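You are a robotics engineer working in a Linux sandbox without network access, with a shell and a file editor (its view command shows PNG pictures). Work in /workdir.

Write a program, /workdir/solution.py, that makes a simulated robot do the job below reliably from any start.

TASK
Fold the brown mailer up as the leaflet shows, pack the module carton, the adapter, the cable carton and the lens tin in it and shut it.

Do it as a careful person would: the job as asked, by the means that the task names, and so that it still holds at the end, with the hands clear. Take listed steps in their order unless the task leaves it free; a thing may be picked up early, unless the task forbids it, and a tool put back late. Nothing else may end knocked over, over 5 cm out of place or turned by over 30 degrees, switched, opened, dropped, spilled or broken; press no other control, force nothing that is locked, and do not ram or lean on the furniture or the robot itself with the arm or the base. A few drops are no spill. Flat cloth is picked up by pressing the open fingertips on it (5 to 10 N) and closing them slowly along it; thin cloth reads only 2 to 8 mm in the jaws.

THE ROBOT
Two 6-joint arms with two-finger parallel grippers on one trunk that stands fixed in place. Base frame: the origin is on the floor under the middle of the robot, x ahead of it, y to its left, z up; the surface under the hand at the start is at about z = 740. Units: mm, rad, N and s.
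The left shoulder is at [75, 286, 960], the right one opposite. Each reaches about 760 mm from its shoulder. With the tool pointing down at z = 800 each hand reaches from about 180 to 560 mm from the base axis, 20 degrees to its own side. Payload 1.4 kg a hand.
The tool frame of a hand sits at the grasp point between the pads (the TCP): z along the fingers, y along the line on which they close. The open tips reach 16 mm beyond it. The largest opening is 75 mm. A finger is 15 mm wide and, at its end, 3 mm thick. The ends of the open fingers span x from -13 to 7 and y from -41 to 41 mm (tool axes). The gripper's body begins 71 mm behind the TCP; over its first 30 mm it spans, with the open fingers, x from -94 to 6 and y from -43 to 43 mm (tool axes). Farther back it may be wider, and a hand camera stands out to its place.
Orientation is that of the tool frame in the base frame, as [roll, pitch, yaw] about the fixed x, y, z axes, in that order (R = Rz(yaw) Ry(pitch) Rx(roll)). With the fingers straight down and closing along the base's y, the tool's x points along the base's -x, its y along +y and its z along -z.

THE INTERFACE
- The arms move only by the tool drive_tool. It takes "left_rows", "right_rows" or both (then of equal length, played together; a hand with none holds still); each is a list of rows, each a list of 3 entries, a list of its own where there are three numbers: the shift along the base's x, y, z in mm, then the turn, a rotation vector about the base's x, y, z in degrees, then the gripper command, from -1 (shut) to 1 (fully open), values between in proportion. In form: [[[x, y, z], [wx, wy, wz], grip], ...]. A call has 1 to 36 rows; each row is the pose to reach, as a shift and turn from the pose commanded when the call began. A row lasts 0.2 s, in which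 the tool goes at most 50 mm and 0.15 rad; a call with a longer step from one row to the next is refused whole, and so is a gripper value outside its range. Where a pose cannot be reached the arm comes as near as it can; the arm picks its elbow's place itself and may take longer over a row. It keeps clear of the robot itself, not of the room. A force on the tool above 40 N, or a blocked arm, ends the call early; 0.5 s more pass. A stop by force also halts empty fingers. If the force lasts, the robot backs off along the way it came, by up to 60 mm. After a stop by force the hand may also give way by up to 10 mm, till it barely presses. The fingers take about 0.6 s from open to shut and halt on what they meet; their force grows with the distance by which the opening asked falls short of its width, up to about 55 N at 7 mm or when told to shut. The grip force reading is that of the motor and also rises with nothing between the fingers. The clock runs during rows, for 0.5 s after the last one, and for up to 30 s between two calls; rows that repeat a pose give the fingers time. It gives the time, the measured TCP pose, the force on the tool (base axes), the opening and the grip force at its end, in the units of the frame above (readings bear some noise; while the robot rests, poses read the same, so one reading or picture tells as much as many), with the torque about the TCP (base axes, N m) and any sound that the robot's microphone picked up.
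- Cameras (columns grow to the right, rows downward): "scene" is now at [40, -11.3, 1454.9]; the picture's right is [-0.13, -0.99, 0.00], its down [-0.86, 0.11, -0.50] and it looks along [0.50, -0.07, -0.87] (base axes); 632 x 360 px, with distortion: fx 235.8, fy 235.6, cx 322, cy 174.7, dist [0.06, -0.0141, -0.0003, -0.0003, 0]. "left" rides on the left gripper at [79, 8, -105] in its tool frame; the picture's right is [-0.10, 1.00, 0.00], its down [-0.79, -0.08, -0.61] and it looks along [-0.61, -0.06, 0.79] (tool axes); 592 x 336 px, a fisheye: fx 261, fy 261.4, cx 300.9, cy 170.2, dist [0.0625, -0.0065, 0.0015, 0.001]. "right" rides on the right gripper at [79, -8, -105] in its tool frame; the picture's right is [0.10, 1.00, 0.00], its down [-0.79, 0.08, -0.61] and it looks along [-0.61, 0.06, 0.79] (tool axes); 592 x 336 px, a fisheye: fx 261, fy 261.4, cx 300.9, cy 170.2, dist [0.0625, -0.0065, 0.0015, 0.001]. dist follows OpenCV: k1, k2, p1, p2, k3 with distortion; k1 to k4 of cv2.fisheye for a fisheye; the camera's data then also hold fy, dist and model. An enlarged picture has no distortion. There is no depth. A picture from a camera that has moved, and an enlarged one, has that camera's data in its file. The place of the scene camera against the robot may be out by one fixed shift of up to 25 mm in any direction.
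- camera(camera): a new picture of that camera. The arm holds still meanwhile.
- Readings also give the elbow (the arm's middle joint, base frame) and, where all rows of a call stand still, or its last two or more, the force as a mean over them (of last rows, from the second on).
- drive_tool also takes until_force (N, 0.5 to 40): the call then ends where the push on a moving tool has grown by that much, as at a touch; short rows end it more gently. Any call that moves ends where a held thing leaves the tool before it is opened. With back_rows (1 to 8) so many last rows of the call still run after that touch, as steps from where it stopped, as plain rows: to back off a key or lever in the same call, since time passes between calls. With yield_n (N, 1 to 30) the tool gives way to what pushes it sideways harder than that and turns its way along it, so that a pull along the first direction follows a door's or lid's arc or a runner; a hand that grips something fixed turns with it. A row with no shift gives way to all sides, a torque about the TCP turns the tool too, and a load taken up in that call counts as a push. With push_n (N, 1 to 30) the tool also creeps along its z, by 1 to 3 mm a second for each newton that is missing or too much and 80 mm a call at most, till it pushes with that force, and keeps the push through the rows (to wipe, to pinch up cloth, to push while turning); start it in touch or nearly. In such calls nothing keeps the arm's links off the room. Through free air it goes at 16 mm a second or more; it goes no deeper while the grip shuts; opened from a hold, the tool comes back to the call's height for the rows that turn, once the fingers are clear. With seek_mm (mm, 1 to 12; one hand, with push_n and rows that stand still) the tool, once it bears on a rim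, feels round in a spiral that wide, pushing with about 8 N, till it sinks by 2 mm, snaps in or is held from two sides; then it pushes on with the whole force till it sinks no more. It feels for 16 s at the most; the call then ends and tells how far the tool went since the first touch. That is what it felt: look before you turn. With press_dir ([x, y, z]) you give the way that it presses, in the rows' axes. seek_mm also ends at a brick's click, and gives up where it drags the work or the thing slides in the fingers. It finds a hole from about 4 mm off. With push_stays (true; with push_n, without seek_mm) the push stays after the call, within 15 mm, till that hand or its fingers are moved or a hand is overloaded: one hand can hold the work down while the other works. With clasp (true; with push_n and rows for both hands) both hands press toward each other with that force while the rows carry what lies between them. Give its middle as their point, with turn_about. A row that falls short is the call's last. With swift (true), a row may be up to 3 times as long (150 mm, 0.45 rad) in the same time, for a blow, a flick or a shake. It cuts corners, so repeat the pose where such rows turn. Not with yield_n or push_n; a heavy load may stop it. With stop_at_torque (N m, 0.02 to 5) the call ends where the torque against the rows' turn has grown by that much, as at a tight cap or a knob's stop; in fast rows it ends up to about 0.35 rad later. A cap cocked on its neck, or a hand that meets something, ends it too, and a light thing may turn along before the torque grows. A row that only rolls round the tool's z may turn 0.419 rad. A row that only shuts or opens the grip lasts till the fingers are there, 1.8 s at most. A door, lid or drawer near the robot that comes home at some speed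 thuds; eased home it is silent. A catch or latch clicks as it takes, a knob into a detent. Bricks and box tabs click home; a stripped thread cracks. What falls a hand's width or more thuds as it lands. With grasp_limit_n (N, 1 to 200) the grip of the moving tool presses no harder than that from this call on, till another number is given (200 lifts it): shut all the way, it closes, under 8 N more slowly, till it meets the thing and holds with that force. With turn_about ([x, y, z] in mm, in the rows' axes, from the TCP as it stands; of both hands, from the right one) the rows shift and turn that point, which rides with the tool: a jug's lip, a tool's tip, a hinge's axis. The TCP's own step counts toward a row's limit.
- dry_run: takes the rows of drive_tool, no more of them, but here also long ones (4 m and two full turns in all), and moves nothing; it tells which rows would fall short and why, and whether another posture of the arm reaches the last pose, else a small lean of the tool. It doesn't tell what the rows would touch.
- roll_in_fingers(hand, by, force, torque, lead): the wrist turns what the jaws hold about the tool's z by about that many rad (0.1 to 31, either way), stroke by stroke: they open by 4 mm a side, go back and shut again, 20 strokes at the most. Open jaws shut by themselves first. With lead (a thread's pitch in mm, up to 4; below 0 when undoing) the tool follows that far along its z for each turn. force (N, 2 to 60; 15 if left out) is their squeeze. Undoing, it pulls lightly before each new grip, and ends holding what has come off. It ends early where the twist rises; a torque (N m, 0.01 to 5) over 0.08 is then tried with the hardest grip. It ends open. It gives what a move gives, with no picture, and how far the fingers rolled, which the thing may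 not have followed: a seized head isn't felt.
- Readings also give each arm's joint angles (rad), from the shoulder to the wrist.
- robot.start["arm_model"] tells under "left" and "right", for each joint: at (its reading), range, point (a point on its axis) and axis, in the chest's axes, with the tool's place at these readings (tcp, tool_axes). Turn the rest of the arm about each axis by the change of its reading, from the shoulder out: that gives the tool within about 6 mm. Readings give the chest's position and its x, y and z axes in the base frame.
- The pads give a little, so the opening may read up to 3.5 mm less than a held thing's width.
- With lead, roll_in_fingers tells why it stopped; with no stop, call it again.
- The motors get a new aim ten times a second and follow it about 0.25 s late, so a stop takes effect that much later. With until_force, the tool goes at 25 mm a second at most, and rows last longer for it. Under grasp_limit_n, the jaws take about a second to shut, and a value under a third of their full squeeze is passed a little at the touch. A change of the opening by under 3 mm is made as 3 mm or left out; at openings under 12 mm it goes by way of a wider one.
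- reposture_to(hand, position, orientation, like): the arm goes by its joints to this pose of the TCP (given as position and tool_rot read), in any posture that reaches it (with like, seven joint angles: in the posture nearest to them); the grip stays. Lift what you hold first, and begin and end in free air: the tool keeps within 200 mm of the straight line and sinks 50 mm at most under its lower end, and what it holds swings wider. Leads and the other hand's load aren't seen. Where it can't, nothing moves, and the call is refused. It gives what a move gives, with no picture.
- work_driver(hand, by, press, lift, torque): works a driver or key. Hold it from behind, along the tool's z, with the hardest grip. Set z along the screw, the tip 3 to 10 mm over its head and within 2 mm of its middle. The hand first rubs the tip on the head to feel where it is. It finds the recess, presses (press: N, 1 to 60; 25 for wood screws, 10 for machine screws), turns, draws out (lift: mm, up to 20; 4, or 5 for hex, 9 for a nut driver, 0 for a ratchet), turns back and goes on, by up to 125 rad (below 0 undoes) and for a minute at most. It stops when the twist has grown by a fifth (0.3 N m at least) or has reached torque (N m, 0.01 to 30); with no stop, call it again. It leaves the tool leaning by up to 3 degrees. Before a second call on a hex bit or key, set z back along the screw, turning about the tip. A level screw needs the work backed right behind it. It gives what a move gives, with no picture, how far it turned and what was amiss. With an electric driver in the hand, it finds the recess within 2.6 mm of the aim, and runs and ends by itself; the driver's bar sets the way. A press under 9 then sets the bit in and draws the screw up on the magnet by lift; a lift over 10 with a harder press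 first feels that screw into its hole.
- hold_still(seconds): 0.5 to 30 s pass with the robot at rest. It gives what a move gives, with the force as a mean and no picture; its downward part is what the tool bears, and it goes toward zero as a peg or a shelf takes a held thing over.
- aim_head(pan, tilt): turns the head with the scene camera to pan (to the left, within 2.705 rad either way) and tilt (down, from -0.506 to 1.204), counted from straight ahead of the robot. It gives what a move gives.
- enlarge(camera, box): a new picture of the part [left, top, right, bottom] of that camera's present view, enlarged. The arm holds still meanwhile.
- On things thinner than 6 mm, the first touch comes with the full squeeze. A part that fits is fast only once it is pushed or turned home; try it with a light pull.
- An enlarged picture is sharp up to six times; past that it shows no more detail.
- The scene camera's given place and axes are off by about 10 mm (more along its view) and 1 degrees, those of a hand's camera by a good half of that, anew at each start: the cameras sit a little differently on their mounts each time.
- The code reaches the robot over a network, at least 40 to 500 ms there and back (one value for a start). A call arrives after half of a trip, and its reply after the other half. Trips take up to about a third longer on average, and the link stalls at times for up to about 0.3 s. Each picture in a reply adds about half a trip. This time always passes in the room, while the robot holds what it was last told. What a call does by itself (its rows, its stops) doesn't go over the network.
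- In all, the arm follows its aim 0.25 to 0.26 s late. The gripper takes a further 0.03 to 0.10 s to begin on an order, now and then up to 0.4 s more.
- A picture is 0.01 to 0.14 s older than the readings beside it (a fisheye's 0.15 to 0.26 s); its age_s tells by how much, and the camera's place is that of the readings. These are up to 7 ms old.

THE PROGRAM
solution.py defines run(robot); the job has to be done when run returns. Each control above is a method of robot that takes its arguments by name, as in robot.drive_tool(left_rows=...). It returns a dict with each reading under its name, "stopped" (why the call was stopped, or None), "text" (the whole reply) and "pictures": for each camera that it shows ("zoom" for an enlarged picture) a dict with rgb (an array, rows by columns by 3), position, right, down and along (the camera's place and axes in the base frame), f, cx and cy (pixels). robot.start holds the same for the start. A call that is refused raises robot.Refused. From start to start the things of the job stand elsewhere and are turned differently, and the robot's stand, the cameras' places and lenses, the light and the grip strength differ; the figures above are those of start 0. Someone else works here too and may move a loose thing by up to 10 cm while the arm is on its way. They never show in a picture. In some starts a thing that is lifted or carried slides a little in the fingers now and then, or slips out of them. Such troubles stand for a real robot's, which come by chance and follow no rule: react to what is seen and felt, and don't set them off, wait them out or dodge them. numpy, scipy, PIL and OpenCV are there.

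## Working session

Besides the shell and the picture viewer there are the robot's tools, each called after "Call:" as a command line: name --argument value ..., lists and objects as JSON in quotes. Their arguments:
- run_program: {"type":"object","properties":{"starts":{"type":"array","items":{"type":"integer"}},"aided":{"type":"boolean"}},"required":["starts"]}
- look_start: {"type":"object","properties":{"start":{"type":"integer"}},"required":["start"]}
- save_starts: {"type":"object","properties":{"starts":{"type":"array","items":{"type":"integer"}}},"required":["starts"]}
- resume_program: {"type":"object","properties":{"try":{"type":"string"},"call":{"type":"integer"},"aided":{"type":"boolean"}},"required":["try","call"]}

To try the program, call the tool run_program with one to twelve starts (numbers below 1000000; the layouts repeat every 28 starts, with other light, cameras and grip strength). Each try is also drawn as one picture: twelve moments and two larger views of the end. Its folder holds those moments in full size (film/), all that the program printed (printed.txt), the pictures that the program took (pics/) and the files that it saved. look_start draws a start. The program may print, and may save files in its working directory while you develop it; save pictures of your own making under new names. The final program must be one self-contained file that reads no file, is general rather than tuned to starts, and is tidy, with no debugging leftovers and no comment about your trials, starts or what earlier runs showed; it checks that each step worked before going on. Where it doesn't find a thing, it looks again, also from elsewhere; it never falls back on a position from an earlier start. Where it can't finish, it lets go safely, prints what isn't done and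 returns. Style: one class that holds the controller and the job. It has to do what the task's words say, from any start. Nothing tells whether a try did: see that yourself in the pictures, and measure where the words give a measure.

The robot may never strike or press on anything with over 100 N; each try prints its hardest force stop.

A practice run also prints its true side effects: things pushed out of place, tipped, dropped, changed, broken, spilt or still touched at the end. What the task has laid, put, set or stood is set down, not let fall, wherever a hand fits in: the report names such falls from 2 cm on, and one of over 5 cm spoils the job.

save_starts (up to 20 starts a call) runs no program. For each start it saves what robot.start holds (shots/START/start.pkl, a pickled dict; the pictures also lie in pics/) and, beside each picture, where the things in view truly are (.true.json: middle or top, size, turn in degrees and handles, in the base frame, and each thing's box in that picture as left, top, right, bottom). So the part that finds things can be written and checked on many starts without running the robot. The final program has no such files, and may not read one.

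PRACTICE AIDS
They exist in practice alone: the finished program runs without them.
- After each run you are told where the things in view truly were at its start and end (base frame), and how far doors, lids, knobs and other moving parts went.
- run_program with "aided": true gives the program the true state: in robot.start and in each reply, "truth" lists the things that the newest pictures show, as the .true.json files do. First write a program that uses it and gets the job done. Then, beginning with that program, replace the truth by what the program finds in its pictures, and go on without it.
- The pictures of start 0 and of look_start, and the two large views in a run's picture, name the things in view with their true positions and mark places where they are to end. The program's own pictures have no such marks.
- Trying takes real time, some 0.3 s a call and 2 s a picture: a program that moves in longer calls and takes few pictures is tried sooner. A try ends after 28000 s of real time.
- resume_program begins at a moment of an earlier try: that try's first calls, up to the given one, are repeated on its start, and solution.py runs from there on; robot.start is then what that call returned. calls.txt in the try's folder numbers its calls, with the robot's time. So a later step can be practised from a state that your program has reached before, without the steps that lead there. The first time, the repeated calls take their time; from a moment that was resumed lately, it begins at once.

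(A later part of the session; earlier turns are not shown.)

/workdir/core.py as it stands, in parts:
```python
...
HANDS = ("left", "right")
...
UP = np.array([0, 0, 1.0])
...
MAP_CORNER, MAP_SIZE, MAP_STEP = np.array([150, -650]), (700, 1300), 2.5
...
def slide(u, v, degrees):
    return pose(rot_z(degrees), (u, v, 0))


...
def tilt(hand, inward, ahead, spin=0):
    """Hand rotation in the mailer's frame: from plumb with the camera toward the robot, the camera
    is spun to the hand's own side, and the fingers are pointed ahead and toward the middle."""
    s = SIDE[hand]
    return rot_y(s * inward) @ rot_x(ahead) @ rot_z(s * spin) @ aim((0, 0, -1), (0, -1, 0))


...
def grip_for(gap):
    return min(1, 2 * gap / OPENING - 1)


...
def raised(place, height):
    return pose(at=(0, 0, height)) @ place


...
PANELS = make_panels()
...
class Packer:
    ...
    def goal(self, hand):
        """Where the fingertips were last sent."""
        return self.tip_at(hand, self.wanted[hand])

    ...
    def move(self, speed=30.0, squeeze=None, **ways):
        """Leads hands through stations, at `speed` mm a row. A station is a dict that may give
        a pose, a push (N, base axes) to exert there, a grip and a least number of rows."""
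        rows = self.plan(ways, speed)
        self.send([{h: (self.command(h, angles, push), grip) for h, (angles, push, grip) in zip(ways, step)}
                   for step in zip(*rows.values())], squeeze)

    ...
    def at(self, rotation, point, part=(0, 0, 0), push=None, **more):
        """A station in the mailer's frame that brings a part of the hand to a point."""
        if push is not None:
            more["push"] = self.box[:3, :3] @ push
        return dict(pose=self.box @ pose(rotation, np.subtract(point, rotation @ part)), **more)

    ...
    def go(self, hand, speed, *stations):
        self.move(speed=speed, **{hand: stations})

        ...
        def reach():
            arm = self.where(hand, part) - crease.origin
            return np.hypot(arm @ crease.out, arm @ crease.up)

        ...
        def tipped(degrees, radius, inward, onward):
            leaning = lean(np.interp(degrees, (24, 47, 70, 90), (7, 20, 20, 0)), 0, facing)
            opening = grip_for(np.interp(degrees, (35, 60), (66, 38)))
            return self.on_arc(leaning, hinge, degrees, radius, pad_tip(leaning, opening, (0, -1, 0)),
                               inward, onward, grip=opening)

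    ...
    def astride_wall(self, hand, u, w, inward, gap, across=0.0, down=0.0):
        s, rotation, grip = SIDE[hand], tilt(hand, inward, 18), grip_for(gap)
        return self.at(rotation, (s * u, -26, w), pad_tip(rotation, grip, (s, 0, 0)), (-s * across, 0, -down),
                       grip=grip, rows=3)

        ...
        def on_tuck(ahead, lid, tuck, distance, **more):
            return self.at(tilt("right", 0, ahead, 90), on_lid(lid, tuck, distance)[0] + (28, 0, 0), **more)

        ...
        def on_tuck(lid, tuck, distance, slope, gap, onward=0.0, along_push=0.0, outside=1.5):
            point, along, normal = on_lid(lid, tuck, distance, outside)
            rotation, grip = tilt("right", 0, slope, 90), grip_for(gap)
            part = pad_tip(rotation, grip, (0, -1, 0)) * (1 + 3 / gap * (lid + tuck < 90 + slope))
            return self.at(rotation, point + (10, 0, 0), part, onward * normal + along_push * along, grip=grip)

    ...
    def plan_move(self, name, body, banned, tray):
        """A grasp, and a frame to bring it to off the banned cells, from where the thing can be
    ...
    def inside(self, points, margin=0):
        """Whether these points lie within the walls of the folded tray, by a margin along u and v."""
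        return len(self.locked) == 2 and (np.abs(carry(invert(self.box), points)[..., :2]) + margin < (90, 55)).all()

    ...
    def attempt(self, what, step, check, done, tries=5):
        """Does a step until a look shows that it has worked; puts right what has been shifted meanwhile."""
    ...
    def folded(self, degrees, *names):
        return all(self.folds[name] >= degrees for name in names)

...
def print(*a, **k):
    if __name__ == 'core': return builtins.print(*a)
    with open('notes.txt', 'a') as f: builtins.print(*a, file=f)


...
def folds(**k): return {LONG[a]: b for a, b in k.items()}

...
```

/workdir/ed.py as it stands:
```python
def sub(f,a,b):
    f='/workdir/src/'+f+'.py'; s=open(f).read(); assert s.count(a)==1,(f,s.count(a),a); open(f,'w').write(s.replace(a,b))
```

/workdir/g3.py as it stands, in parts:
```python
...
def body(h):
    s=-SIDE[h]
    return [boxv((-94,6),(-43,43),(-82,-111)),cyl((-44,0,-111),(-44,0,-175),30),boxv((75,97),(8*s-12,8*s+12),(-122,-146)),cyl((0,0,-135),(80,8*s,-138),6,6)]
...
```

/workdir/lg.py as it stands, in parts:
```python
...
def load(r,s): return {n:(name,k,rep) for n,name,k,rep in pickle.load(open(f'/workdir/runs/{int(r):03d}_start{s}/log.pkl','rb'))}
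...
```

```bash
cd /workdir; grep -B12 -A12 "missed the card" runs/094_start106/notes.txt | cut -c1-170; echo; grep -B12 -A6 "missed the card" runs/090_start105/notes.txt | cut -c1-170
```

```text
[86]    spot module carton None 0.96 [439.03, 317.73] 94.67
[87]    spot adapter None 0.88 [548.48, 318.79] 95.67
[88]    spot cable carton None 0.92 [333.8, -367.68] 87.0
[89]    spot lens tin None 0.92 [603.49, -221.06] 4.0
[118] blank change [-0.09, 0.01, 0.01] 0.0
[118] calibration 32 0.99 [1.2, 1.38, 1.33] [1.75, -0.44, 1.44] [412.48, 8.96] -90.48
[118] calibration 32 0.99 [1.2, 1.37, 1.33] [1.74, -0.44, 1.44] [412.41, 8.94] -90.48
MARK ready call 118 clock 152.5
[124] edge:  box[422,5,742] -90 t0 | r at[70,-78,3] err[2,3,0] F[0,-6,1]
[125] lifted 170 167.0 166.6: B=21 F=6 box[426,5,762] -90 t21
[126] 47: B=2 F=0 box[422,5,744] -90 t2
[127] up:  | r at[68,52,148] err[0,8,2] F[5,-8,-2]
raising the front wall: the right hand has missed the card
[135] inspect 805  [412.72, 8.05] -90.11 F=6/0 B=2/2
[141] edge:  | r at[70,-78,2] err[2,3,-1] F[4,-9,2]
[142] lifted 170 166.9 164.2: B=25 F=5 box[428,4,766] -90 t25
[143] 47: B=45 F=6 box[440,4,782] -90 t45
[144] up: B=75 lO=2 box[465,4,796] -89 t75 | r at[70,41,148] err[2,-2,2] F[6,-9,-2]
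[151] upright: F=89 box[422,6,742] -90 t0 | r at[68,-57,32] err[-1,0,-1] F[-3,1,3]
[163] pressed 149 10.1: B=35 F=141 lfe=-14 rfe=-14 box[424,5,741] -89 t0
[168] inspect 1060  [415.21, 7.85] -88.61 F=83/84 B=36/35
MARK raising_the_front_wall call 168 clock 277.9
[173] hook: F=84 lfe=-1 box[424,5,743] -89 t1 | r at[57,231,80] err[1,2,1] F[1,3,-1]
[176] pressed 152 7.0: B=145 F=82 L=15 lO=-0 lbe=-20 box[424,5,741] -89 t0
[181] inspect 1117  [416.01, 7.87] -88.61 F=80/82 B=92/145

[113]    spot adapter None 0.9 [596.65, 213.42] 17.0
[114]    spot cable carton None 0.92 [505.27, -388.71] 91.0
[115]    spot lens tin None 0.92 [435.88, -446.71] -12.0
[138] SWAY [-1.02, -0.27, -0.6]
[146] blank change [-0.02, 0.0, -0.0] -0.01
[146] calibration 32 0.78 [1.82, -1.05, -0.41] [0.3, 0.94, -2.27] [414.86, 2.73] -93.71
[146] calibration 32 0.78 [1.82, -1.05, -0.41] [0.29, 0.94, -2.27] [414.87, 2.66] -93.72
MARK ready call 146 clock 201.8
[153] edge:  | r at[68,-79,2] err[0,2,-1] F[4,-7,0]
[154] lifted 170 168.4 167.2: B=22 F=5 box[429,6,763] -93 t22
[155] 47: B=3 F=0 box[425,6,745] -93 t3
[156] up:  | r at[68,50,148] err[-1,7,1] F[6,-8,-2]
raising the front wall: the right hand has missed the card
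[164] inspect 779  [415.64, 1.43] -93.35 F=5/0 B=2/4
[170] LAG right 37.92 [5.99, -0.35, -1.5] [-2.4, 2.3, 0.0]
[170] edge:  box[425,6,744] -93 t3 | r at[70,-78,3] err[2,3,-1] F[-2,-3,0]
[171] lifted 170 167.1 163.6: B=26 F=4 lO=2 box[431,5,767] -93 t26
[172] 47: B=46 F=5 lO=2 box[443,4,783] -92 t47
[173] up: B=75 box[468,3,796] -92 t75 | r at[68,40,148] err[0,-3,2] F[6,-7,-2]
```

```bash
cd /workdir; grep -B8 -A8 "slips off" runs/094_start5031/notes.txt | cut -c1-170; echo; grep -B5 -A8 "sprung" runs/094_start5031/notes.txt | cut -c1-170
```

```text
[274] inspect 1018  [422.42, 4.74] -92.33 lO=90/90 lT=89/81 lI=90/98
MARK rolling_the_left_wall call 274 clock 576.0
[281] edge:  | r at[221,-30,-1] err[-3,0,0] F[8,-1,2]
[282] lifted 68 64.6 51.3: B=88 F=88 lI=98 lO=90 lT=81 lbe=90 lfe=90 box[421,0,741] -93 t0
[287] edge:  | r at[220,-34,-1] err[-3,-4,0] F[9,1,2]
[288] lifted 68 64.3 49.8: B=88 F=88 lI=98 lO=90 lT=81 lbe=90 lfe=90 box[421,1,741] -93 t0
[291] edge:  | r at[221,-29,-1] err[-3,1,0] F[7,3,0]
[292] lifted 68 64.5 52.6: B=88 F=88 lI=98 lO=90 lT=81 lbe=90 lfe=90 rT=6
rolling the right wall: the card slips off the right hand
[299] inspect 1027  [422.48, 4.74] -92.46 rO=0/0 rT=5/6 rI=2/1
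[305] edge:  | r at[222,-32,-2] err[-2,-2,-1] F[9,-3,2]
[306] lifted 68 65.5 61.2: B=88 F=88 lI=98 lO=90 lT=81 lbe=90 lfe=90 rI=17 rO=2 rT=44
[310] creased: B=88 F=88 lI=98 lO=90 lT=81 lbe=90 lfe=90 rI=5 rT=64 rfe=85
[315] carried: B=88 F=88 lI=98 lO=90 lT=81 lbe=90 lfe=90 rI=3 rT=55 box[420,0,741] -93 t0
[326] caged: rI=97 rO=90 rT=74 rfe=90 | r at[90,-25,4] err[-1,1,1] F[-1,0,1]
MARK caged_right call 326 clock 700.8
[327] cage 13.4 5.8: rI=109 rT=69 | r at[94,-25,4] err[-2,1,1] F[4,-2,2]

[459] inspect 778  [423.02, 4.72] -92.93 L=0/-1 lW=112/99 rW=1/-1
MARK folding_the_left_wing call 459 clock 943.8
[475] inspect 744  [422.9, 3.73] -93.31 L=0/-1 lW=97/99 rW=105/100
MARK folding_the_right_wing call 475 clock 983.1
[489] inspect 758  [421.87, 3.31] -92.94 L=10/1 K=20/47
shutting the lid: the tuck flap has sprung back
[497] inspect 826  [422.87, 3.26] -93.08 L=5/1 K=44/47
[499] inspect 845  [422.85, 3.49] -92.94 L=5/1 lW=112/99 rW=102/100
[514] near: B=91 F=90 K=93 L=37 lI=90 lT=91 lW=99 rW=100 box[421,-2,741] -93 t0 | r at[13,-13,127] err[3,3,1] F[4,-5,3]
[517] both 46: K=113 L=45 | r at[12,-13,99] err[2,2,1] F[-1,-1,3]
[519] both 55: K=116 L=52 | r at[12,-18,90] err[2,0,0] F[3,-1,2]
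[521] both 61: L=57 | r at[12,-20,82] err[2,-1,1] F[4,-4,5]
[527] both 71: K=102 L=75 box[422,-2,741] -93 t0 | r at[12,-27,73] err[2,-4,-2] F[3,-4,0]
[527] entered 71:  | r at[12,-27,73] err[2,-4,-2] F[3,-4,0]
```

```bash
cd /workdir; grep -h -v '^\[' runs/0[6-9]*_start*/notes.txt | grep -v MARK | grep ':' | grep -v '^ ' | sed 's/\[.*//; s/[0-9.]\+//g' | cut -c1-100 | sort | uniq -c | sort -rn | head -40; grep -l "not well between" runs/0[6-9]*_start*/notes.txt
```

```text
     23 pushing the flat mailer: there is no room to fold the mailer
     23 packing the adapter: the hand cannot get at the adapter
     15 packing the adapter: a move was cut short: stopped in row  (left hand): the force on the tool passed
     13 Traceback (most recent call last):
      9 raising the front wall: the right hand has missed the card
      7 packing the module carton: the hand cannot get at the module carton
      6 moving the lens tin: the hand cannot get at the lens tin
      6 letting go: a move was cut short: head pan, tilt: 
      5 folding the right wing: the left hand does not rest on the mailer
      4 the left wing: the left hand cannot reach 
      4 shutting the lid: the lid catches
      4 rolling the right wall: the card slips off the right hand
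      4 pushing the flat mailer: a move was cut short: stopped in row  (right hand): the arm was blocked (ha
      4 folding the right wing: a move was cut short: head pan, tilt: 
      4 <run_path>Trouble: the hands are not free to move
      3 rolling the right wall: a move was cut short: head pan, tilt: 
      3 packing the module carton: the module carton is not well between the fingers
      3 packing the module carton: the module carton is no longer where it was
      3 packing the adapter: the adapter is not well between the fingers
      2 shutting the lid: the tuck flap has sprung back
      2 shutting the lid: the right hand has missed the card
      2 rolling the right wall: the right hand has missed the card
      2 rolling the left wall: the card slips off the left hand
      2 pushing the flat mailer: a move was cut short: stopped in row  (left hand): the force on the tool pa
      2 folding the right wing: a move was cut short: stopped in row  (left hand): the force on the tool pas
      2 Given up: shutting the lid did not succeed in  tries Not done: shutting the lid
      2 During handling of the above exception, another exception occurred:
      2 <run_path>Trouble: the lid would not fold
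      2 <run_path>Trouble: packing the adapter did not succeed in  tries
      1 x: a move was cut short: stopped in row  (left hand): the force on the tool passed its limit at  N (
      1 the lid: the right hand has missed the card
      1 the front wall: the left hand does not rest on the mailer
      1 sliding the mailer back: the left hand has missed the card
      1 shutting the lid: a move was cut short: stopped in row  (right hand): the arm was blocked; the comma
      1 rolling the left wall: a move was cut short: stopped in row  (right hand): the force on the tool pas
      1 pushing the flat mailer: a move was cut short: stops so far: , the hardest at  N
      1 pushing the flat mailer: a move was cut short: stopped in row  (right hand): the force on the tool p
      1 pushing the flat mailer: a move was cut short: stopped in row  (right hand): the arm was blocked; th
      1 packing the lens tin: the lens tin is not well between the fingers
      1 packing the cable carton: the cable carton is not well between the fingers
runs/080_start15/notes.txt
runs/081_start16/notes.txt
runs/082_start20/notes.txt
runs/085_start41/notes.txt
```

```bash
cd /workdir; for f in runs/080_start15 runs/081_start16 runs/082_start20 runs/085_start41; do echo == $f; grep -B4 -A2 "not well between" $f/notes.txt | cut -c1-130 | head -24; done; echo; grep -l -E "thud|left the tool" runs/0[89]*_start*/notes.txt | head
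```

```text
== runs/080_start15
[335]    holds 40.9 42
[336]    holds 40.9 42
[336] DROP module carton lift
[340]    holds 0.0 42
packing the module carton: the module carton is not well between the fingers
[346] inspect 960  [377.43, 26.69] -87.92 L=-0/-1
[350]    spot module carton None 0.94 [352.3, 466.76] -14.0
--
[387]    holds 57.3 58
[388]    holds 57.3 58
[389] DROP adapter beside
[391]    holds 0.0 58
packing the adapter: the adapter is not well between the fingers
[397] inspect 917  [378.16, 26.72] -88.03 L=0/-1
[401]    spot adapter None 0.88 [336.18, 264.35] 0.0
--
[434]    holds 37.0 38
[435]    holds 37.0 38
[436] DROP cable carton over
[438]    holds 0.0 38
packing the cable carton: the cable carton is not well between the fingers
[444] inspect 869  [378.36, 26.73] -88.02 L=0/-1
[448]    spot cable carton None 0.93 [383.55, -14.18] 3.67
--
== runs/081_start16
[342]    holds 40.9 42
[343]    holds 40.9 42
[344] DROP module carton over
[349]    holds 0.0 42
packing the module carton: the module carton is not well between the fingers
[355] inspect 916  [379.6, -9.6] -89.03 L=0/-2
[359]    spot module carton None 0.94 [376.2, 34.51] -179.0
--
[373]    holds 57.4 58
[374]    holds 57.4 58
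[375] DROP adapter rise
[380]    holds 17.1 58
packing the adapter: the adapter is not well between the fingers
[384] STOP stopped in row 3 (left hand): the force on the tool passed its limit at 40 N (the readings
packing the adapter: a move was cut short: stopped in row 3 (left hand): the force on the tool passed its limit at 40 N (the readi
== runs/082_start20
[374]    holds 40.9 42
[375]    holds 40.9 42
[376] DROP module carton rise
[383]    holds 0.0 42
packing the module carton: the module carton is not well between the fingers
[389] inspect 907  [391.47, -11.59] -89.26 L=2/1
[393]    spot module carton None 0.82 [388.33, 55.02] 91.33
== runs/085_start41
[476]    spot adapter left 0.89 [520.0, 318.1] 89.0
[482]    spot adapter left 0.84 [518.36, 318.07] 90.67
[483]    down [-4.58, 4.15, -2.71] [[548.0, 322.0, 769.0]]
[484]    holds 39.5 58
packing the adapter: the adapter is not well between the fingers
[491] inspect 969  [404.37, 11.22] -89.7 L=4/3
[495]    spot adapter None 0.8 [520.7, 323.71] -57.67
```

```bash
cd /workdir; cat > lt.py <<'E'
import pickle,glob,sys,re,collections
C=collections.Counter()
for d in sorted(sum([glob.glob(f'runs/{r}_start*') for r in sys.argv[1:]],[])):
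    try: L=pickle.load(open(d+'/log.pkl','rb'))
    except Exception: continue
    marks=[(int(m[2]),m[1]) for m in re.finditer(r'MARK (\S+) call (\d+)',open(d+'/notes.txt').read())]
    out=[]
    for n,name,k,r in L:
        if r.get('stopped') and 'left the tool' in r['stopped']:
            nxt=[m for c,m in marks if c>=n]
            out.append(f"{n}:{(nxt or ['end'])[0].replace('_the_',' ')[:14]}"); C[(nxt or ['end'])[0]]+=1
    print(d[5:],out)
print(C)
E
python3 lt.py 085 090 094 | cut -c1-250
```

```text
085_start28 ['329:caged_left', '331:rolling left_w', '368:caged_right', '372:caged_right', '374:caged_right', '376:rolling right_', '631:shutting lid']
085_start29 ['388:caged_left', '432:caged_right', '648:shutting lid']
085_start31 ['320:rolling left_w', '360:caged_right']
085_start32 ['241:caged_left', '243:caged_left', '245:rolling left_w', '285:caged_right', '287:caged_right']
085_start33 ['286:rolling left_w', '327:caged_right', '505:shutting lid']
085_start35 ['296:rolling left_w']
085_start36 ['250:caged_left', '252:caged_left', '297:caged_right', '300:rolling right_', '472:shutting lid']
085_start39 []
085_start40 ['244:caged_left', '246:caged_left', '248:rolling left_w', '289:caged_right', '292:rolling right_', '591:end']
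085_start41 ['302:rolling left_w', '367:caged_right', '371:caged_right', '373:caged_right', '375:rolling right_', '687:shutting lid', '691:shutting lid', '695:shutting lid']
085_start49 ['280:caged_left', '282:caged_left', '284:rolling left_w', '321:caged_right', '324:rolling right_', '584:shutting lid']
085_start52 ['326:caged_left', '370:caged_right', '372:caged_right', '374:caged_right', '376:rolling right_', '548:shutting lid', '549:shutting lid']
090_start100 ['272:caged_left', '274:caged_left', '276:rolling left_w', '314:caged_right', '316:caged_right', '470:shutting lid']
090_start101 ['482:shutting lid']
090_start102 ['243:caged_left', '245:caged_left', '287:caged_right', '290:rolling right_']
090_start103 ['269:caged_left', '271:caged_left', '273:rolling left_w', '315:caged_right', '317:caged_right', '319:rolling right_', '497:shutting lid']
090_start104 ['296:caged_left', '340:caged_right', '342:caged_right', '344:rolling right_', '527:shutting lid']
090_start105 ['282:caged_left', '327:caged_right', '518:shutting lid', '524:shutting lid']
090_start106 []
090_start107 ['244:caged_left', '246:caged_left', '248:rolling left_w', '286:caged_right', '288:caged_right', '490:shutting lid']
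090_start108 ['317:caged_left', '319:caged_left', '321:rolling left_w', '366:caged_right', '368:caged_right', '370:rolling right_', '524:shutting lid']
090_start109 ['274:caged_left', '277:rolling left_w', '319:caged_right', '321:caged_right', '476:shutting lid']
090_start110 []
090_start123 ['244:caged_left', '247:rolling left_w', '286:caged_right', '288:rolling right_', '463:shutting lid']
094_start106 ['246:caged_left', '248:caged_left', '287:caged_right', '444:shutting lid']
094_start111 ['218:caged_left', '261:caged_right', '263:caged_right', '265:rolling right_', '411:shutting lid']
094_start112 ['309:caged_left', '353:caged_right', '355:caged_right', '531:shutting lid']
094_start113 ['355:rolling left_w', '398:caged_right', '578:shutting lid']
094_start114 ['249:caged_left', '251:caged_left', '253:rolling left_w', '295:caged_right', '297:caged_right', '453:shutting lid']
094_start115 ['321:caged_left', '365:caged_right', '367:rolling right_', '543:shutting lid']
094_start116 ['230:caged_left', '232:caged_left', '234:rolling left_w', '276:caged_right', '278:rolling right_', '432:shutting lid', '434:shutting lid', '437:shutting lid', '441:shutting lid']
094_start5011 ['217:caged_left', '220:rolling left_w', '258:caged_right', '260:caged_right', '262:rolling right_', '418:shutting lid']
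094_start5023 ['245:caged_left', '247:caged_left', '291:caged_right', '293:caged_right', '295:rolling right_', '471:shutting lid', '472:shutting lid']
094_start5027 ['269:caged_left', '315:caged_right', '490:shutting lid', '497:shutting lid', '500:shutting lid']
094_start5031 ['258:caged_left', '260:caged_left', '324:caged_right', '522:shutting lid']
094_start5049 ['217:caged_left', '262:caged_right', '265:rolling right_', '445:shutting lid', '448:shutting lid']
Counter({'caged_right': 49, 'caged_left': 41, 'shutting_the_lid': 39, 'rolling_the_left_wall': 18, 'rolling_the_right_wall': 17, 'end': 1})
```

```bash
cd /workdir; python3 final.py /tmp/final.py; awk 'length>120 {print FILENAME": "FNR": "$0}' src/[a-z]*_*.py | grep -v -E 'self\.(note|tell|mark)\('
```

```text
lines 2253 over 120: 21 False False
src/aa_card.py: 23:                 ("wall top", f"{hand} outer wall", 156.2, [(156.2, -53.7), (163.1, -53.7), (163.1, 53.7), (156.2, 53.7)]),
src/b_ctl.py: 121:         way = [raised(place, z - place[2, 3]) for place, z in zip(plain, np.linspace(here[2, 3], goal[2, 3], count + 1)[1:])]
src/b_ctl.py: 163:             short = re.findall(r"(\w+) hand out of reach.*?row (\d+).*?short by ([\d.]+) mm and ([\d.]+)", self.reading["text"])
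src/b_ctl.py: 191:         return lag > (25 if np.linalg.norm(self.push[hand]) > 9 else 50) and np.linalg.norm(self.reading[hand + "_force"]) < 3
src/b_ctl.py: 380:                     [blank @ nudge([u, v, 0, 0, 0, yaw]) for blank, (u, v, yaw) in zip(self.placings, x[36:].reshape(-1, 3))])
src/c_fold.py: 94:             self.go(hand, 30, self.at(rotation, beside + 45 * UP, part, (0, 0, 0)), self.at(rotation, beside + 10 * UP, part))
src/c_fold.py: 96:             self.go(hand, 4, self.at(rotation, beside, part, -(3 + more) * UP), self.at(rotation, edge, part, -2 * out - 2.5 * UP),
src/c_fold.py: 139:         self.lift_edge("right", rotation, part, hinge, 170.3, 6, [tipped(3, 170, 6, 0.5), tipped(12, 170, 6, 1), tipped(24, 169, 5.5, 1.5)])
src/c_fold.py: 236:                                for degrees, radius, off, ahead in [(-10, 41, 4.5, 20), (20, 41, 4.5, 20), (55, 40, 5.5, 15),
src/c_fold.py: 237:                                                                    (90, 39, 5.5, 8), (120, 39, 5.5, 2), (150, 39, 5.5, 0)]])
src/c_fold.py: 326:         self.move(speed=12, squeeze=200, **{hand: [dict(grip=grip_for(23), rows=3), self.astride_wall(hand, 106, 6, -2, 23),
src/c_fold.py: 333:         self.folds.update({f"{hand} {name}": 90 for name in ("outer wall", "wall top", "inner wall", "front ear", "back ear")})
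src/c_fold.py: 374:         self.come(hand, self.at(tilt(hand, 50, 15), (s * 200, 30, 120), grip=-1), self.at(tilt(hand, 55, 15), (s * 165, 85, 114)))
src/c_fold.py: 394:         self.come("right", self.at(tilt("right", 10, 45, 60), (60, -30, 200), grip=0.8), on_tuck(30 + tuck, lid, tuck, 64))
src/d_pack.py: 49:         expected = (hand or self.inside(middle)) and body is not None and np.linalg.norm(body.place[:3, 3] - middle) < 14
src/d_pack.py: 74:         self.edge, self.wall = MAP_CORNER + MAP_STEP * np.array([first, np.median(solid[first + 12:first + 140].argmax(1))])
src/d_pack.py: 117:             turns = range(0, 360, 20) if body.round else [bearing + side for bearing in bearings for side in {skew, -skew}]
src/d_pack.py: 138:         return max(np.linalg.norm(change[:2, 3]), abs(angle)), body._replace(place=before.place @ slide(*change[:2, 3], angle))
src/e_slide.py: 57:                         options.append((np.abs(postures).max(0)[5] - 2 * min(np.min(postures, axis=0)[2], 1.3), hand, rotation))
src/e_slide.py: 81:                 stuck.update(name for name in astray if not self.plan_move(name, self.things[name], banned, (self.home, TRAY)))
src/f_job.py: 50:         self.attempt("raising the front wall", self.raise_front_wall, inspect_walls, lambda: self.folded(76, "front wall"))
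```

```bash
cd /workdir; python3 - <<'E'
from ed import sub
sub('aa_card','''                ("wall top", f"{hand} outer wall", 156.2, [(156.2, -53.7), (163.1, -53.7), (163.1, 53.7), (156.2, 53.7)]),
                ("inner wall", f"{hand} wall top", 163.1, [(163.1, -53.6), (218, -50.8), (218, 50.8), (163.1, 53.6)])]:''',
'''                ("wall top", f"{hand} outer wall", 156.2, strip(156.2, 53.7, 163.1, 53.7)),
                ("inner wall", f"{hand} wall top", 163.1, strip(163.1, 53.6, 218, 50.8))]:''')
sub('aa_card','''[(98.2, -58), (156.2, -58), (156.2, 58), (98.2, 58)]),''','''strip(98.2, 58, 156.2, 58)),''')
sub('aa_card','''    """Each panel on the flat blank, after the one that it hangs on."""
''','''    """Each panel on the flat blank, after the one that it hangs on."""
    def strip(near, near_half, far, far_half):
        return [(near, -near_half), (far, -far_half), (far, far_half), (near, near_half)]

''')
sub('b_ctl','''        way = [raised(place, z - place[2, 3]) for place, z in zip(plain, np.linspace(here[2, 3], goal[2, 3], count + 1)[1:])]
''','''        levels = np.linspace(here[2, 3], goal[2, 3], count + 1)[1:]
        way = [raised(place, z - place[2, 3]) for place, z in zip(plain, levels)]
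''')
sub('b_ctl','''re.findall(r"(\\w+) hand out of reach.*?row (\\d+).*?short by ([\\d.]+) mm and ([\\d.]+)", self.reading["text"])''','''FALLEN_SHORT.findall(self.reading["text"])''')
sub('a_head','''UP = np.array([0, 0, 1.0])
''','''UP = np.array([0, 0, 1.0])
FALLEN_SHORT = re.compile(r"(\\w+) hand out of reach.*?row (\\d+).*?short by ([\\d.]+) mm and ([\\d.]+)")
''')
sub('b_ctl','''        return lag > (25 if np.linalg.norm(self.push[hand]) > 9 else 50) and np.linalg.norm(self.reading[hand + "_force"]) < 3''',
'''        usual = 25 if np.linalg.norm(self.push[hand]) > 9 else 50
        return lag > usual and np.linalg.norm(self.reading[hand + "_force"]) < 3''')
sub('b_ctl','''            errors = dict(zip(HANDS, x[:36].reshape(2, 18)))
''','''            errors, shifts = dict(zip(HANDS, x[:36].reshape(2, 18))), x[36:].reshape(-1, 3)
''')
sub('b_ctl','''zip(self.placings, x[36:].reshape(-1, 3))])''','''zip(self.placings, shifts)])''')
sub('c_fold','''            self.go(hand, 30, self.at(rotation, beside + 45 * UP, part, (0, 0, 0)), self.at(rotation, beside + 10 * UP, part))
''','''            self.go(hand, 30, self.at(rotation, beside + 45 * UP, part, (0, 0, 0)),
                    self.at(rotation, beside + 10 * UP, part))
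''')
sub('c_fold','''            self.go(hand, 4, self.at(rotation, beside, part, -(3 + more) * UP), self.at(rotation, edge, part, -2 * out - 2.5 * UP),
''','''            self.go(hand, 4, self.at(rotation, beside, part, -(3 + more) * UP),
                    self.at(rotation, edge, part, -2 * out - 2.5 * UP),
''')
sub('c_fold','''170.3, 6, [tipped(3, 170, 6, 0.5),''','''170.3, 6,
                       [tipped(3, 170, 6, 0.5),''')
sub('c_fold','''                               for degrees, radius, off, ahead in [(-10, 41, 4.5, 20), (20, 41, 4.5, 20), (55, 40, 5.5, 15),
                                                                   (90, 39, 5.5, 8), (120, 39, 5.5, 2), (150, 39, 5.5, 0)]])''',
'''                               for degrees, radius, off, ahead in [
                (-10, 41, 4.5, 20), (20, 41, 4.5, 20), (55, 40, 5.5, 15), (90, 39, 5.5, 8), (120, 39, 5.5, 2),
                (150, 39, 5.5, 0)]])''')
sub('c_fold','''        self.move(speed=12, squeeze=200, **{hand: [dict(grip=grip_for(23), rows=3), self.astride_wall(hand, 106, 6, -2, 23),
                                                   self.astride_wall(hand, 106, 80, 0, 23)]})''',
'''        leaving = [self.astride_wall(hand, 106, 6, -2, 23), self.astride_wall(hand, 106, 80, 0, 23)]
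        self.move(speed=12, squeeze=200, **{hand: [dict(grip=grip_for(23), rows=3), *leaving]})''')
sub('c_fold','''        self.folds.update({f"{hand} {name}": 90 for name in ("outer wall", "wall top", "inner wall", "front ear", "back ear")})''',
'''        for name in ("outer wall", "wall top", "inner wall", "front ear", "back ear"):
            self.folds[f"{hand} {name}"] = 90''')
sub('c_fold','''(s * 200, 30, 120), grip=-1), self.at(tilt(hand, 55, 15),''','''(s * 200, 30, 120), grip=-1),
                  self.at(tilt(hand, 55, 15),''')
sub('c_fold','''(60, -30, 200), grip=0.8), on_tuck(30 + tuck''','''(60, -30, 200), grip=0.8),
                  on_tuck(30 + tuck''')
sub('d_pack','''        expected = (hand or self.inside(middle)) and body is not None and np.linalg.norm(body.place[:3, 3] - middle) < 14
        return body if score > (0.45 if expected else 0.68) else None''',
'''        expected = body is not None and np.linalg.norm(body.place[:3, 3] - middle) < 14
        return body if score > (0.45 if expected and (hand or self.inside(middle)) else 0.68) else None''')
sub('d_pack','''        self.edge, self.wall = MAP_CORNER + MAP_STEP * np.array([first, np.median(solid[first + 12:first + 140].argmax(1))])''',
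'''        end = np.median(solid[first + 12:first + 140].argmax(1))
        self.edge, self.wall = MAP_CORNER + MAP_STEP * np.array([first, end])''')
sub('d_pack','''            turns = range(0, 360, 20) if body.round else [bearing + side for bearing in bearings for side in {skew, -skew}]''',
'''            turns = range(0, 360, 20) if body.round else map(sum, product(bearings, {skew, -skew}))''')
sub('d_pack','''        return max(np.linalg.norm(change[:2, 3]), abs(angle)), body._replace(place=before.place @ slide(*change[:2, 3], angle))''',
'''        place = before.place @ slide(*change[:2, 3], angle)
        return max(np.linalg.norm(change[:2, 3]), abs(angle)), body._replace(place=place)''')
sub('e_slide','''                        options.append((np.abs(postures).max(0)[5] - 2 * min(np.min(postures, axis=0)[2], 1.3), hand, rotation))''',
'''                        twist, bend = np.abs(postures).max(0)[5], np.min(postures, axis=0)[2]
                        options.append((twist - 2 * min(bend, 1.3), hand, rotation))''')
sub('e_slide','''                stuck.update(name for name in astray if not self.plan_move(name''','''                stuck.update(name for name in astray
                             if not self.plan_move(name''')
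sub('f_job','''        self.attempt("raising the front wall", self.raise_front_wall, inspect_walls, lambda: self.folded(76, "front wall"))
        self.attempt("raising the back wall", self.raise_back_wall, inspect_walls, lambda: self.folded(76, "back wall"))
''','''        for wall, step in [("front wall", self.raise_front_wall), ("back wall", self.raise_back_wall)]:
            self.attempt(f"raising the {wall}", step, inspect_walls, lambda: self.folded(76, wall))
''')
E
python3 final.py /tmp/final.py; python3 -c "
import importlib.util as u
s=u.spec_from_file_location('f','/tmp/final.py'); m=u.module_from_spec(s); s.loader.exec_module(m)
import core, numpy as np
print(all(np.allclose(m.PANELS[k].corners, core.PANELS[k].corners) and np.allclose(m.PANELS[k].rim, core.PANELS[k].rim) for k in m.PANELS))"; python3 -m pyflakes /tmp/final.py; python3 -m pycodestyle --max-line-length=120 /tmp/final.py | head
```

```text
lines 2270 over 120: 0 False False
True
python3.13: No module named pyflakes
python3.13: No module named pycodestyle
```

```bash
cd /workdir; python3 - <<'E'
from ed import sub
sub('f_job','''            except (Trouble, self.robot.Refused) as trouble:
                print(f"Given up''','''            except Exception as trouble:
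                print(f"Given up''')
E
python3 final.py; cp solution.py final_v1.py; tail -25 solution.py
```

```text
lines 2270 over 120: 0 False False
        for name in THINGS:
            self.attempt(f"packing the {name}", lambda: self.pack(name), lambda: self.check_packed(name),
                         lambda: name in self.packed, 8)

    def close_mailer(self):
        self.fold_wings()
        self.attempt("shutting the lid", self.shut_lid, self.inspect_lid, lambda: self.folded(85, "lid", "tuck"))

    def do_job(self):
        stages = [("looking at the flat mailer", self.calibrate), ("bringing it into place", self.place_blank),
                  ("folding the tray", self.fold_tray), ("packing the things", self.pack_things),
                  ("shutting the lid", self.close_mailer)]
        for index, (_, stage) in enumerate(stages):
            try:
                stage()
            except Exception as trouble:
                print(f"Given up: {trouble}. Not done: " + "; ".join(what for what, _ in stages[index:]))
                with suppress(Trouble):
                    self.guarded("letting go", self.withdraw)
                return
        print("The mailer is folded, packed and shut.")


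def run(robot):
    Packer(robot).do_job()
```

Call:
run_program --starts '[117,118,119,120,121,122,124,125,126,128,129,130]'

```text
start 117: the program ran to its end; ended at 1050 s after 520 calls; force stops 0; side effects: none; picture: runs/095_start117/film.png
truly, at the start (base frame, mm): brown mailer middle [468.0, 42.0, 741.0], turned 162.0 degrees; module carton middle [527.0, 389.0, 752.0], turned -85.0 degrees; brown mailer inside top [467.0, 38.0, 743.0], turned 162.0 degrees; adapter middle [626.0, 237.0, 749.0], turned 63.0 degrees; cable carton middle [334.0, -318.0, 748.0], turned -13.0 degrees; lens tin middle [512.0, -352.0, 750.0], turned 46.0 degrees; brown mailer right front ear middle [379.0, 158.0, 741.0], turned to -0.0 degrees (shut 90.0, open 0.0); brown mailer right lid wing middle [313.0, -88.0, 741.0], turned to 0.0 degrees (shut 90.0, open 0.0); brown mailer right outer wall middle [346.0, 80.0, 741.0], turned to -0.0 degrees (shut 90.0, open 0.0); brown mailer right wall top middle [315.0, 90.0, 741.0], turned to -0.0 degrees (shut 90.0, open 0.0); brown mailer tuck flap middle [392.0, -196.0, 741.0], turned to -0.0 degrees (shut 90.0, open 0.0); brown mailer right inner wall middle [285.0, 99.0, 741.0], turned to -0.0 degrees (shut 90.0, open 0.0); brown mailer lid middle [417.0, -120.0, 741.0], turned to -0.0 degrees (shut 90.0, open 0.0); brown mailer right back ear middle [328.0, -3.0, 741.0], turned to 0.0 degrees (shut 90.0, open 0.0); brown mailer front wall middle [494.0, 123.0, 741.0], turned to 0.0 degrees (shut 90.0, open 0.0); brown mailer back wall middle [442.0, -40.0, 741.0], turned to -0.0 degrees (shut 90.0, open 0.0)
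truly, at the end (base frame, mm): brown mailer middle [427.0, 15.0, 741.0], turned -86.0 degrees; adapter middle [404.0, 43.0, 752.0], turned -177.0 degrees; power lead middle [405.0, 507.0, 742.0]; power lead middle [405.0, 602.0, 742.0]; power plug middle [519.0, 483.0, 746.0], turned -90.0 degrees; power plug middle [519.0, 532.0, 746.0], turned -90.0 degrees; brown mailer left wall top middle [420.0, 110.0, 799.0], turned to 90.5 degrees (shut 90.0, open 0.0); brown mailer left front ear middle [388.0, 108.0, 769.0], turned to 89.5 degrees (shut 90.0, open 0.0); brown mailer left outer wall middle [420.0, 114.0, 771.0], turned to 89.6 degrees (shut 90.0, open 0.0); power plug middle [519.0, 578.0, 746.0], turned -90.0 degrees; brown mailer left inner wall middle [420.0, 107.0, 771.0], turned to 89.9 degrees (shut 90.0, open 0.0); brown mailer right wall top middle [434.0, -79.0, 800.0], turned to 82.8 degrees (shut 90.0, open 0.0); brown mailer right front ear middle [403.0, -82.0, 769.0], turned to 89.5 degrees (shut 90.0, open 0.0); brown mailer left lid wing middle [422.0, 99.0, 776.0], turned to 98.7 degrees (shut 90.0, open 0.0); brown mailer right outer wall middle [435.0, -83.0, 771.0], turned to 89.6 degrees (shut 90.0, open 0.0); brown mailer right inner wall middle [434.0, -76.0, 772.0], turned to 96.5 degrees (shut 90.0, open 0.0)
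truly, parts that move: brown mailer right front ear turns from 90 (shut) to 0 (open) degrees: -0 at the start, -13.5 to 147.6 on the way, 89.5 at the end; brown mailer right lid wing turns from 90 (shut) to 0 (open) degrees: 0 at the start, -1.4 to 172 on the way, 98.9 at the end; brown mailer right outer wall turns from 90 (shut) to 0 (open) degrees: -0 at the start, -0 to 90.4 on the way, 89.6 at the end; brown mailer right wall top turns from 90 (shut) to 0 (open) degrees: -0 at the start, -0.1 to 112.4 on the way, 82.8 at the end; brown mailer tuck flap turns from 90 (shut) to 0 (open) degrees: -0 at the start, -0.4 to 116.4 on the way, 88 at the end; brown mailer right inner wall turns from 90 (shut) to 0 (open) degrees: -0 at the start, -1.4 to 109.4 on the way, 96.5 at the end; brown mailer lid turns from 90 (shut) to 0 (open) degrees: -0 at the start, -8.4 to 91.5 on the way, 91.5 at the end; brown mailer right back ear turns from 90 (shut) to 0 (open) degrees: 0 at the start, -6.5 to 156.3 on the way, 89.5 at the end
raising the front wall: the right hand has missed the card
The mailer is folded, packed and shut.

start 118: the program ran to its end; ended at 1038 s after 493 calls; force stops 0; side effects: none; picture: runs/095_start118/film.png
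truly, at the start (base frame, mm): brown mailer middle [472.0, -78.0, 741.0], turned -90.0 degrees; module carton middle [427.0, 249.0, 752.0], turned -25.0 degrees; brown mailer inside top [476.0, -78.0, 743.0], turned -90.0 degrees; adapter middle [521.0, 197.0, 749.0], turned 169.0 degrees; cable carton middle [583.0, -457.0, 748.0], turned 169.0 degrees; lens tin middle [603.0, -331.0, 750.0], turned -129.0 degrees; brown mailer left front ear middle [388.0, 42.0, 741.0], turned to -0.0 degrees (shut 90.0, open 0.0); brown mailer front wall middle [387.0, -78.0, 741.0], turned to 0.0 degrees (shut 90.0, open 0.0); brown mailer left outer wall middle [472.0, 50.0, 741.0], turned to -0.0 degrees (shut 90.0, open 0.0); brown mailer left wall top middle [472.0, 82.0, 741.0], turned to 0.0 degrees (shut 90.0, open 0.0); brown mailer left inner wall middle [471.0, 114.0, 741.0], turned to 0.0 degrees (shut 90.0, open 0.0); brown mailer right front ear middle [388.0, -198.0, 741.0], turned to -0.0 degrees (shut 90.0, open 0.0); brown mailer left back ear middle [556.0, 43.0, 741.0], turned to 0.0 degrees (shut 90.0, open 0.0); brown mailer back wall middle [558.0, -77.0, 741.0], turned to -0.0 degrees (shut 90.0, open 0.0); brown mailer right outer wall middle [473.0, -205.0, 741.0], turned to -0.0 degrees (shut 90.0, open 0.0); brown mailer right inner wall middle [473.0, -269.0, 741.0], turned to 0.0 degrees (shut 90.0, open 0.0)
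truly, at the end (base frame, mm): brown mailer middle [419.0, -5.0, 741.0], turned -90.0 degrees; adapter middle [398.0, 26.0, 752.0], turned -1.0 degrees; cable carton middle [446.0, -44.0, 751.0], turned 0.0 degrees; lens tin middle [409.0, -41.0, 753.0], turned -123.0 degrees; power lead middle [455.0, 407.0, 742.0]; power lead middle [455.0, 502.0, 742.0]; brown mailer right wall top middle [419.0, -100.0, 800.0], turned to 81.2 degrees (shut 90.0, open 0.0); brown mailer right front ear middle [387.0, -100.0, 769.0], turned to 89.5 degrees (shut 90.0, open 0.0); brown mailer left wall top middle [418.0, 91.0, 800.0], turned to 89.5 degrees (shut 90.0, open 0.0); brown mailer right outer wall middle [419.0, -103.0, 771.0], turned to 89.6 degrees (shut 90.0, open 0.0); power plug middle [569.0, 383.0, 746.0], turned -90.0 degrees; power plug middle [569.0, 432.0, 746.0], turned -90.0 degrees; brown mailer left front ear middle [386.0, 90.0, 769.0], turned to 89.5 degrees (shut 90.0, open 0.0); brown mailer right inner wall middle [419.0, -96.0, 772.0], turned to 98.1 degrees (shut 90.0, open 0.0); power plug middle [569.0, 478.0, 746.0], turned -90.0 degrees; brown mailer right lid wing middle [420.0, -88.0, 776.0], turned to 99.7 degrees (shut 90.0, open 0.0)
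truly, parts that move: brown mailer left front ear turns from 90 (shut) to 0 (open) degrees: -0 at the start, -13.8 to 147.4 on the way, 89.5 at the end; brown mailer front wall turns from 90 (shut) to 0 (open) degrees: 0 at the start, -0.1 to 141.4 on the way, 89.5 at the end; brown mailer left outer wall turns from 90 (shut) to 0 (open) degrees: -0 at the start, -0 to 90.5 on the way, 89.6 at the end; brown mailer left wall top turns from 90 (shut) to 0 (open) degrees: 0 at the start, 0 to 120.6 on the way, 89.5 at the end; brown mailer left inner wall turns from 90 (shut) to 0 (open) degrees: 0 at the start, -1.5 to 110 on the way, 90.9 at the end; brown mailer right front ear turns from 90 (shut) to 0 (open) degrees: -0 at the start, -13.8 to 149.2 on the way, 89.5 at the end; brown mailer left back ear turns from 90 (shut) to 0 (open) degrees: 0 at the start, -27.8 to 154.5 on the way, 89.5 at the end; brown mailer back wall turns from 90 (shut) to 0 (open) degrees: -0 at the start, -0 to 148.2 on the way, 90.9 at the end
The mailer is folded, packed and shut.

start 119: the program ran to its end; ended at 908 s after 475 calls; force stops 1, the hardest at 40 N; side effects: none; picture: runs/095_start119/film.png
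truly, at the start (base frame, mm): brown mailer middle [457.0, -149.0, 741.0], turned -82.0 degrees; module carton middle [434.0, 144.0, 752.0], turned 95.0 degrees; brown mailer inside top [461.0, -148.0, 743.0], turned -82.0 degrees; adapter middle [546.0, 165.0, 749.0], turned -14.0 degrees; cable carton middle [726.0, -362.0, 748.0], turned -165.0 degrees; lens tin middle [604.0, -345.0, 750.0], turned -71.0 degrees; brown mailer right front ear middle [390.0, -279.0, 741.0], turned to -0.0 degrees (shut 90.0, open 0.0); brown mailer right outer wall middle [474.0, -275.0, 741.0], turned to -0.0 degrees (shut 90.0, open 0.0); brown mailer right wall top middle [479.0, -307.0, 741.0], turned to 0.0 degrees (shut 90.0, open 0.0); brown mailer front wall middle [372.0, -161.0, 741.0], turned to 0.0 degrees (shut 90.0, open 0.0); brown mailer right inner wall middle [483.0, -338.0, 741.0], turned to 0.0 degrees (shut 90.0, open 0.0); brown mailer right back ear middle [557.0, -256.0, 741.0], turned to 0.0 degrees (shut 90.0, open 0.0); power lead middle [455.0, 452.0, 742.0]; power lead middle [455.0, 357.0, 742.0]; brown mailer back wall middle [542.0, -137.0, 741.0], turned to -0.0 degrees (shut 90.0, open 0.0); brown mailer left front ear middle [357.0, -42.0, 741.0], turned to -0.0 degrees (shut 90.0, open 0.0)
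truly, at the end (base frame, mm): brown mailer middle [418.0, 9.0, 741.0], turned -89.0 degrees; adapter middle [401.0, 40.0, 752.0], turned 177.0 degrees; lens tin middle [403.0, -28.0, 753.0], turned -62.0 degrees; power lead middle [455.0, 357.0, 742.0]; power lead middle [455.0, 452.0, 742.0]; brown mailer left wall top middle [416.0, 104.0, 799.0], turned to 92.8 degrees (shut 90.0, open 0.0); brown mailer left front ear middle [384.0, 104.0, 770.0], turned to 89.5 degrees (shut 90.0, open 0.0); power plug middle [569.0, 382.0, 746.0], turned -90.0 degrees; power plug middle [569.0, 428.0, 746.0], turned -90.0 degrees; brown mailer left outer wall middle [416.0, 108.0, 771.0], turned to 89.6 degrees (shut 90.0, open 0.0); power plug middle [569.0, 333.0, 746.0], turned -90.0 degrees; power plug middle [569.0, 477.0, 746.0], turned -90.0 degrees; brown mailer left inner wall middle [416.0, 101.0, 771.0], turned to 87.6 degrees (shut 90.0, open 0.0); brown mailer right wall top middle [419.0, -86.0, 800.0], turned to 80.8 degrees (shut 90.0, open 0.0); brown mailer left lid wing middle [417.0, 93.0, 776.0], turned to 98.9 degrees (shut 90.0, open 0.0); brown mailer right front ear middle [387.0, -87.0, 770.0], turned to 89.5 degrees (shut 90.0, open 0.0)
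truly, parts that move: brown mailer right front ear turns from 90 (shut) to 0 (open) degrees: -0 at the start, -14.3 to 148.5 on the way, 89.5 at the end; brown mailer right outer wall turns from 90 (shut) to 0 (open) degrees: -0 at the start, -0 to 90.4 on the way, 89.6 at the end; brown mailer right wall top turns from 90 (shut) to 0 (open) degrees: 0 at the start, 0 to 114.2 on the way, 80.8 at the end; brown mailer front wall turns from 90 (shut) to 0 (open) degrees: 0 at the start, 0 to 141.7 on the way, 89.2 at the end; brown mailer right inner wall turns from 90 (shut) to 0 (open) degrees: 0 at the start, -1.5 to 110 on the way, 98.4 at the end; brown mailer right back ear turns from 90 (shut) to 0 (open) degrees: 0 at the start, -8.6 to 156 on the way, 90 at the end; brown mailer back wall turns from 90 (shut) to 0 (open) degrees: -0 at the start, -0 to 146 on the way, 91.2 at the end; brown mailer left front ear turns from 90 (shut) to 0 (open) degrees: -0 at the start, -14.3 to 148.7 on the way, 89.5 at the end
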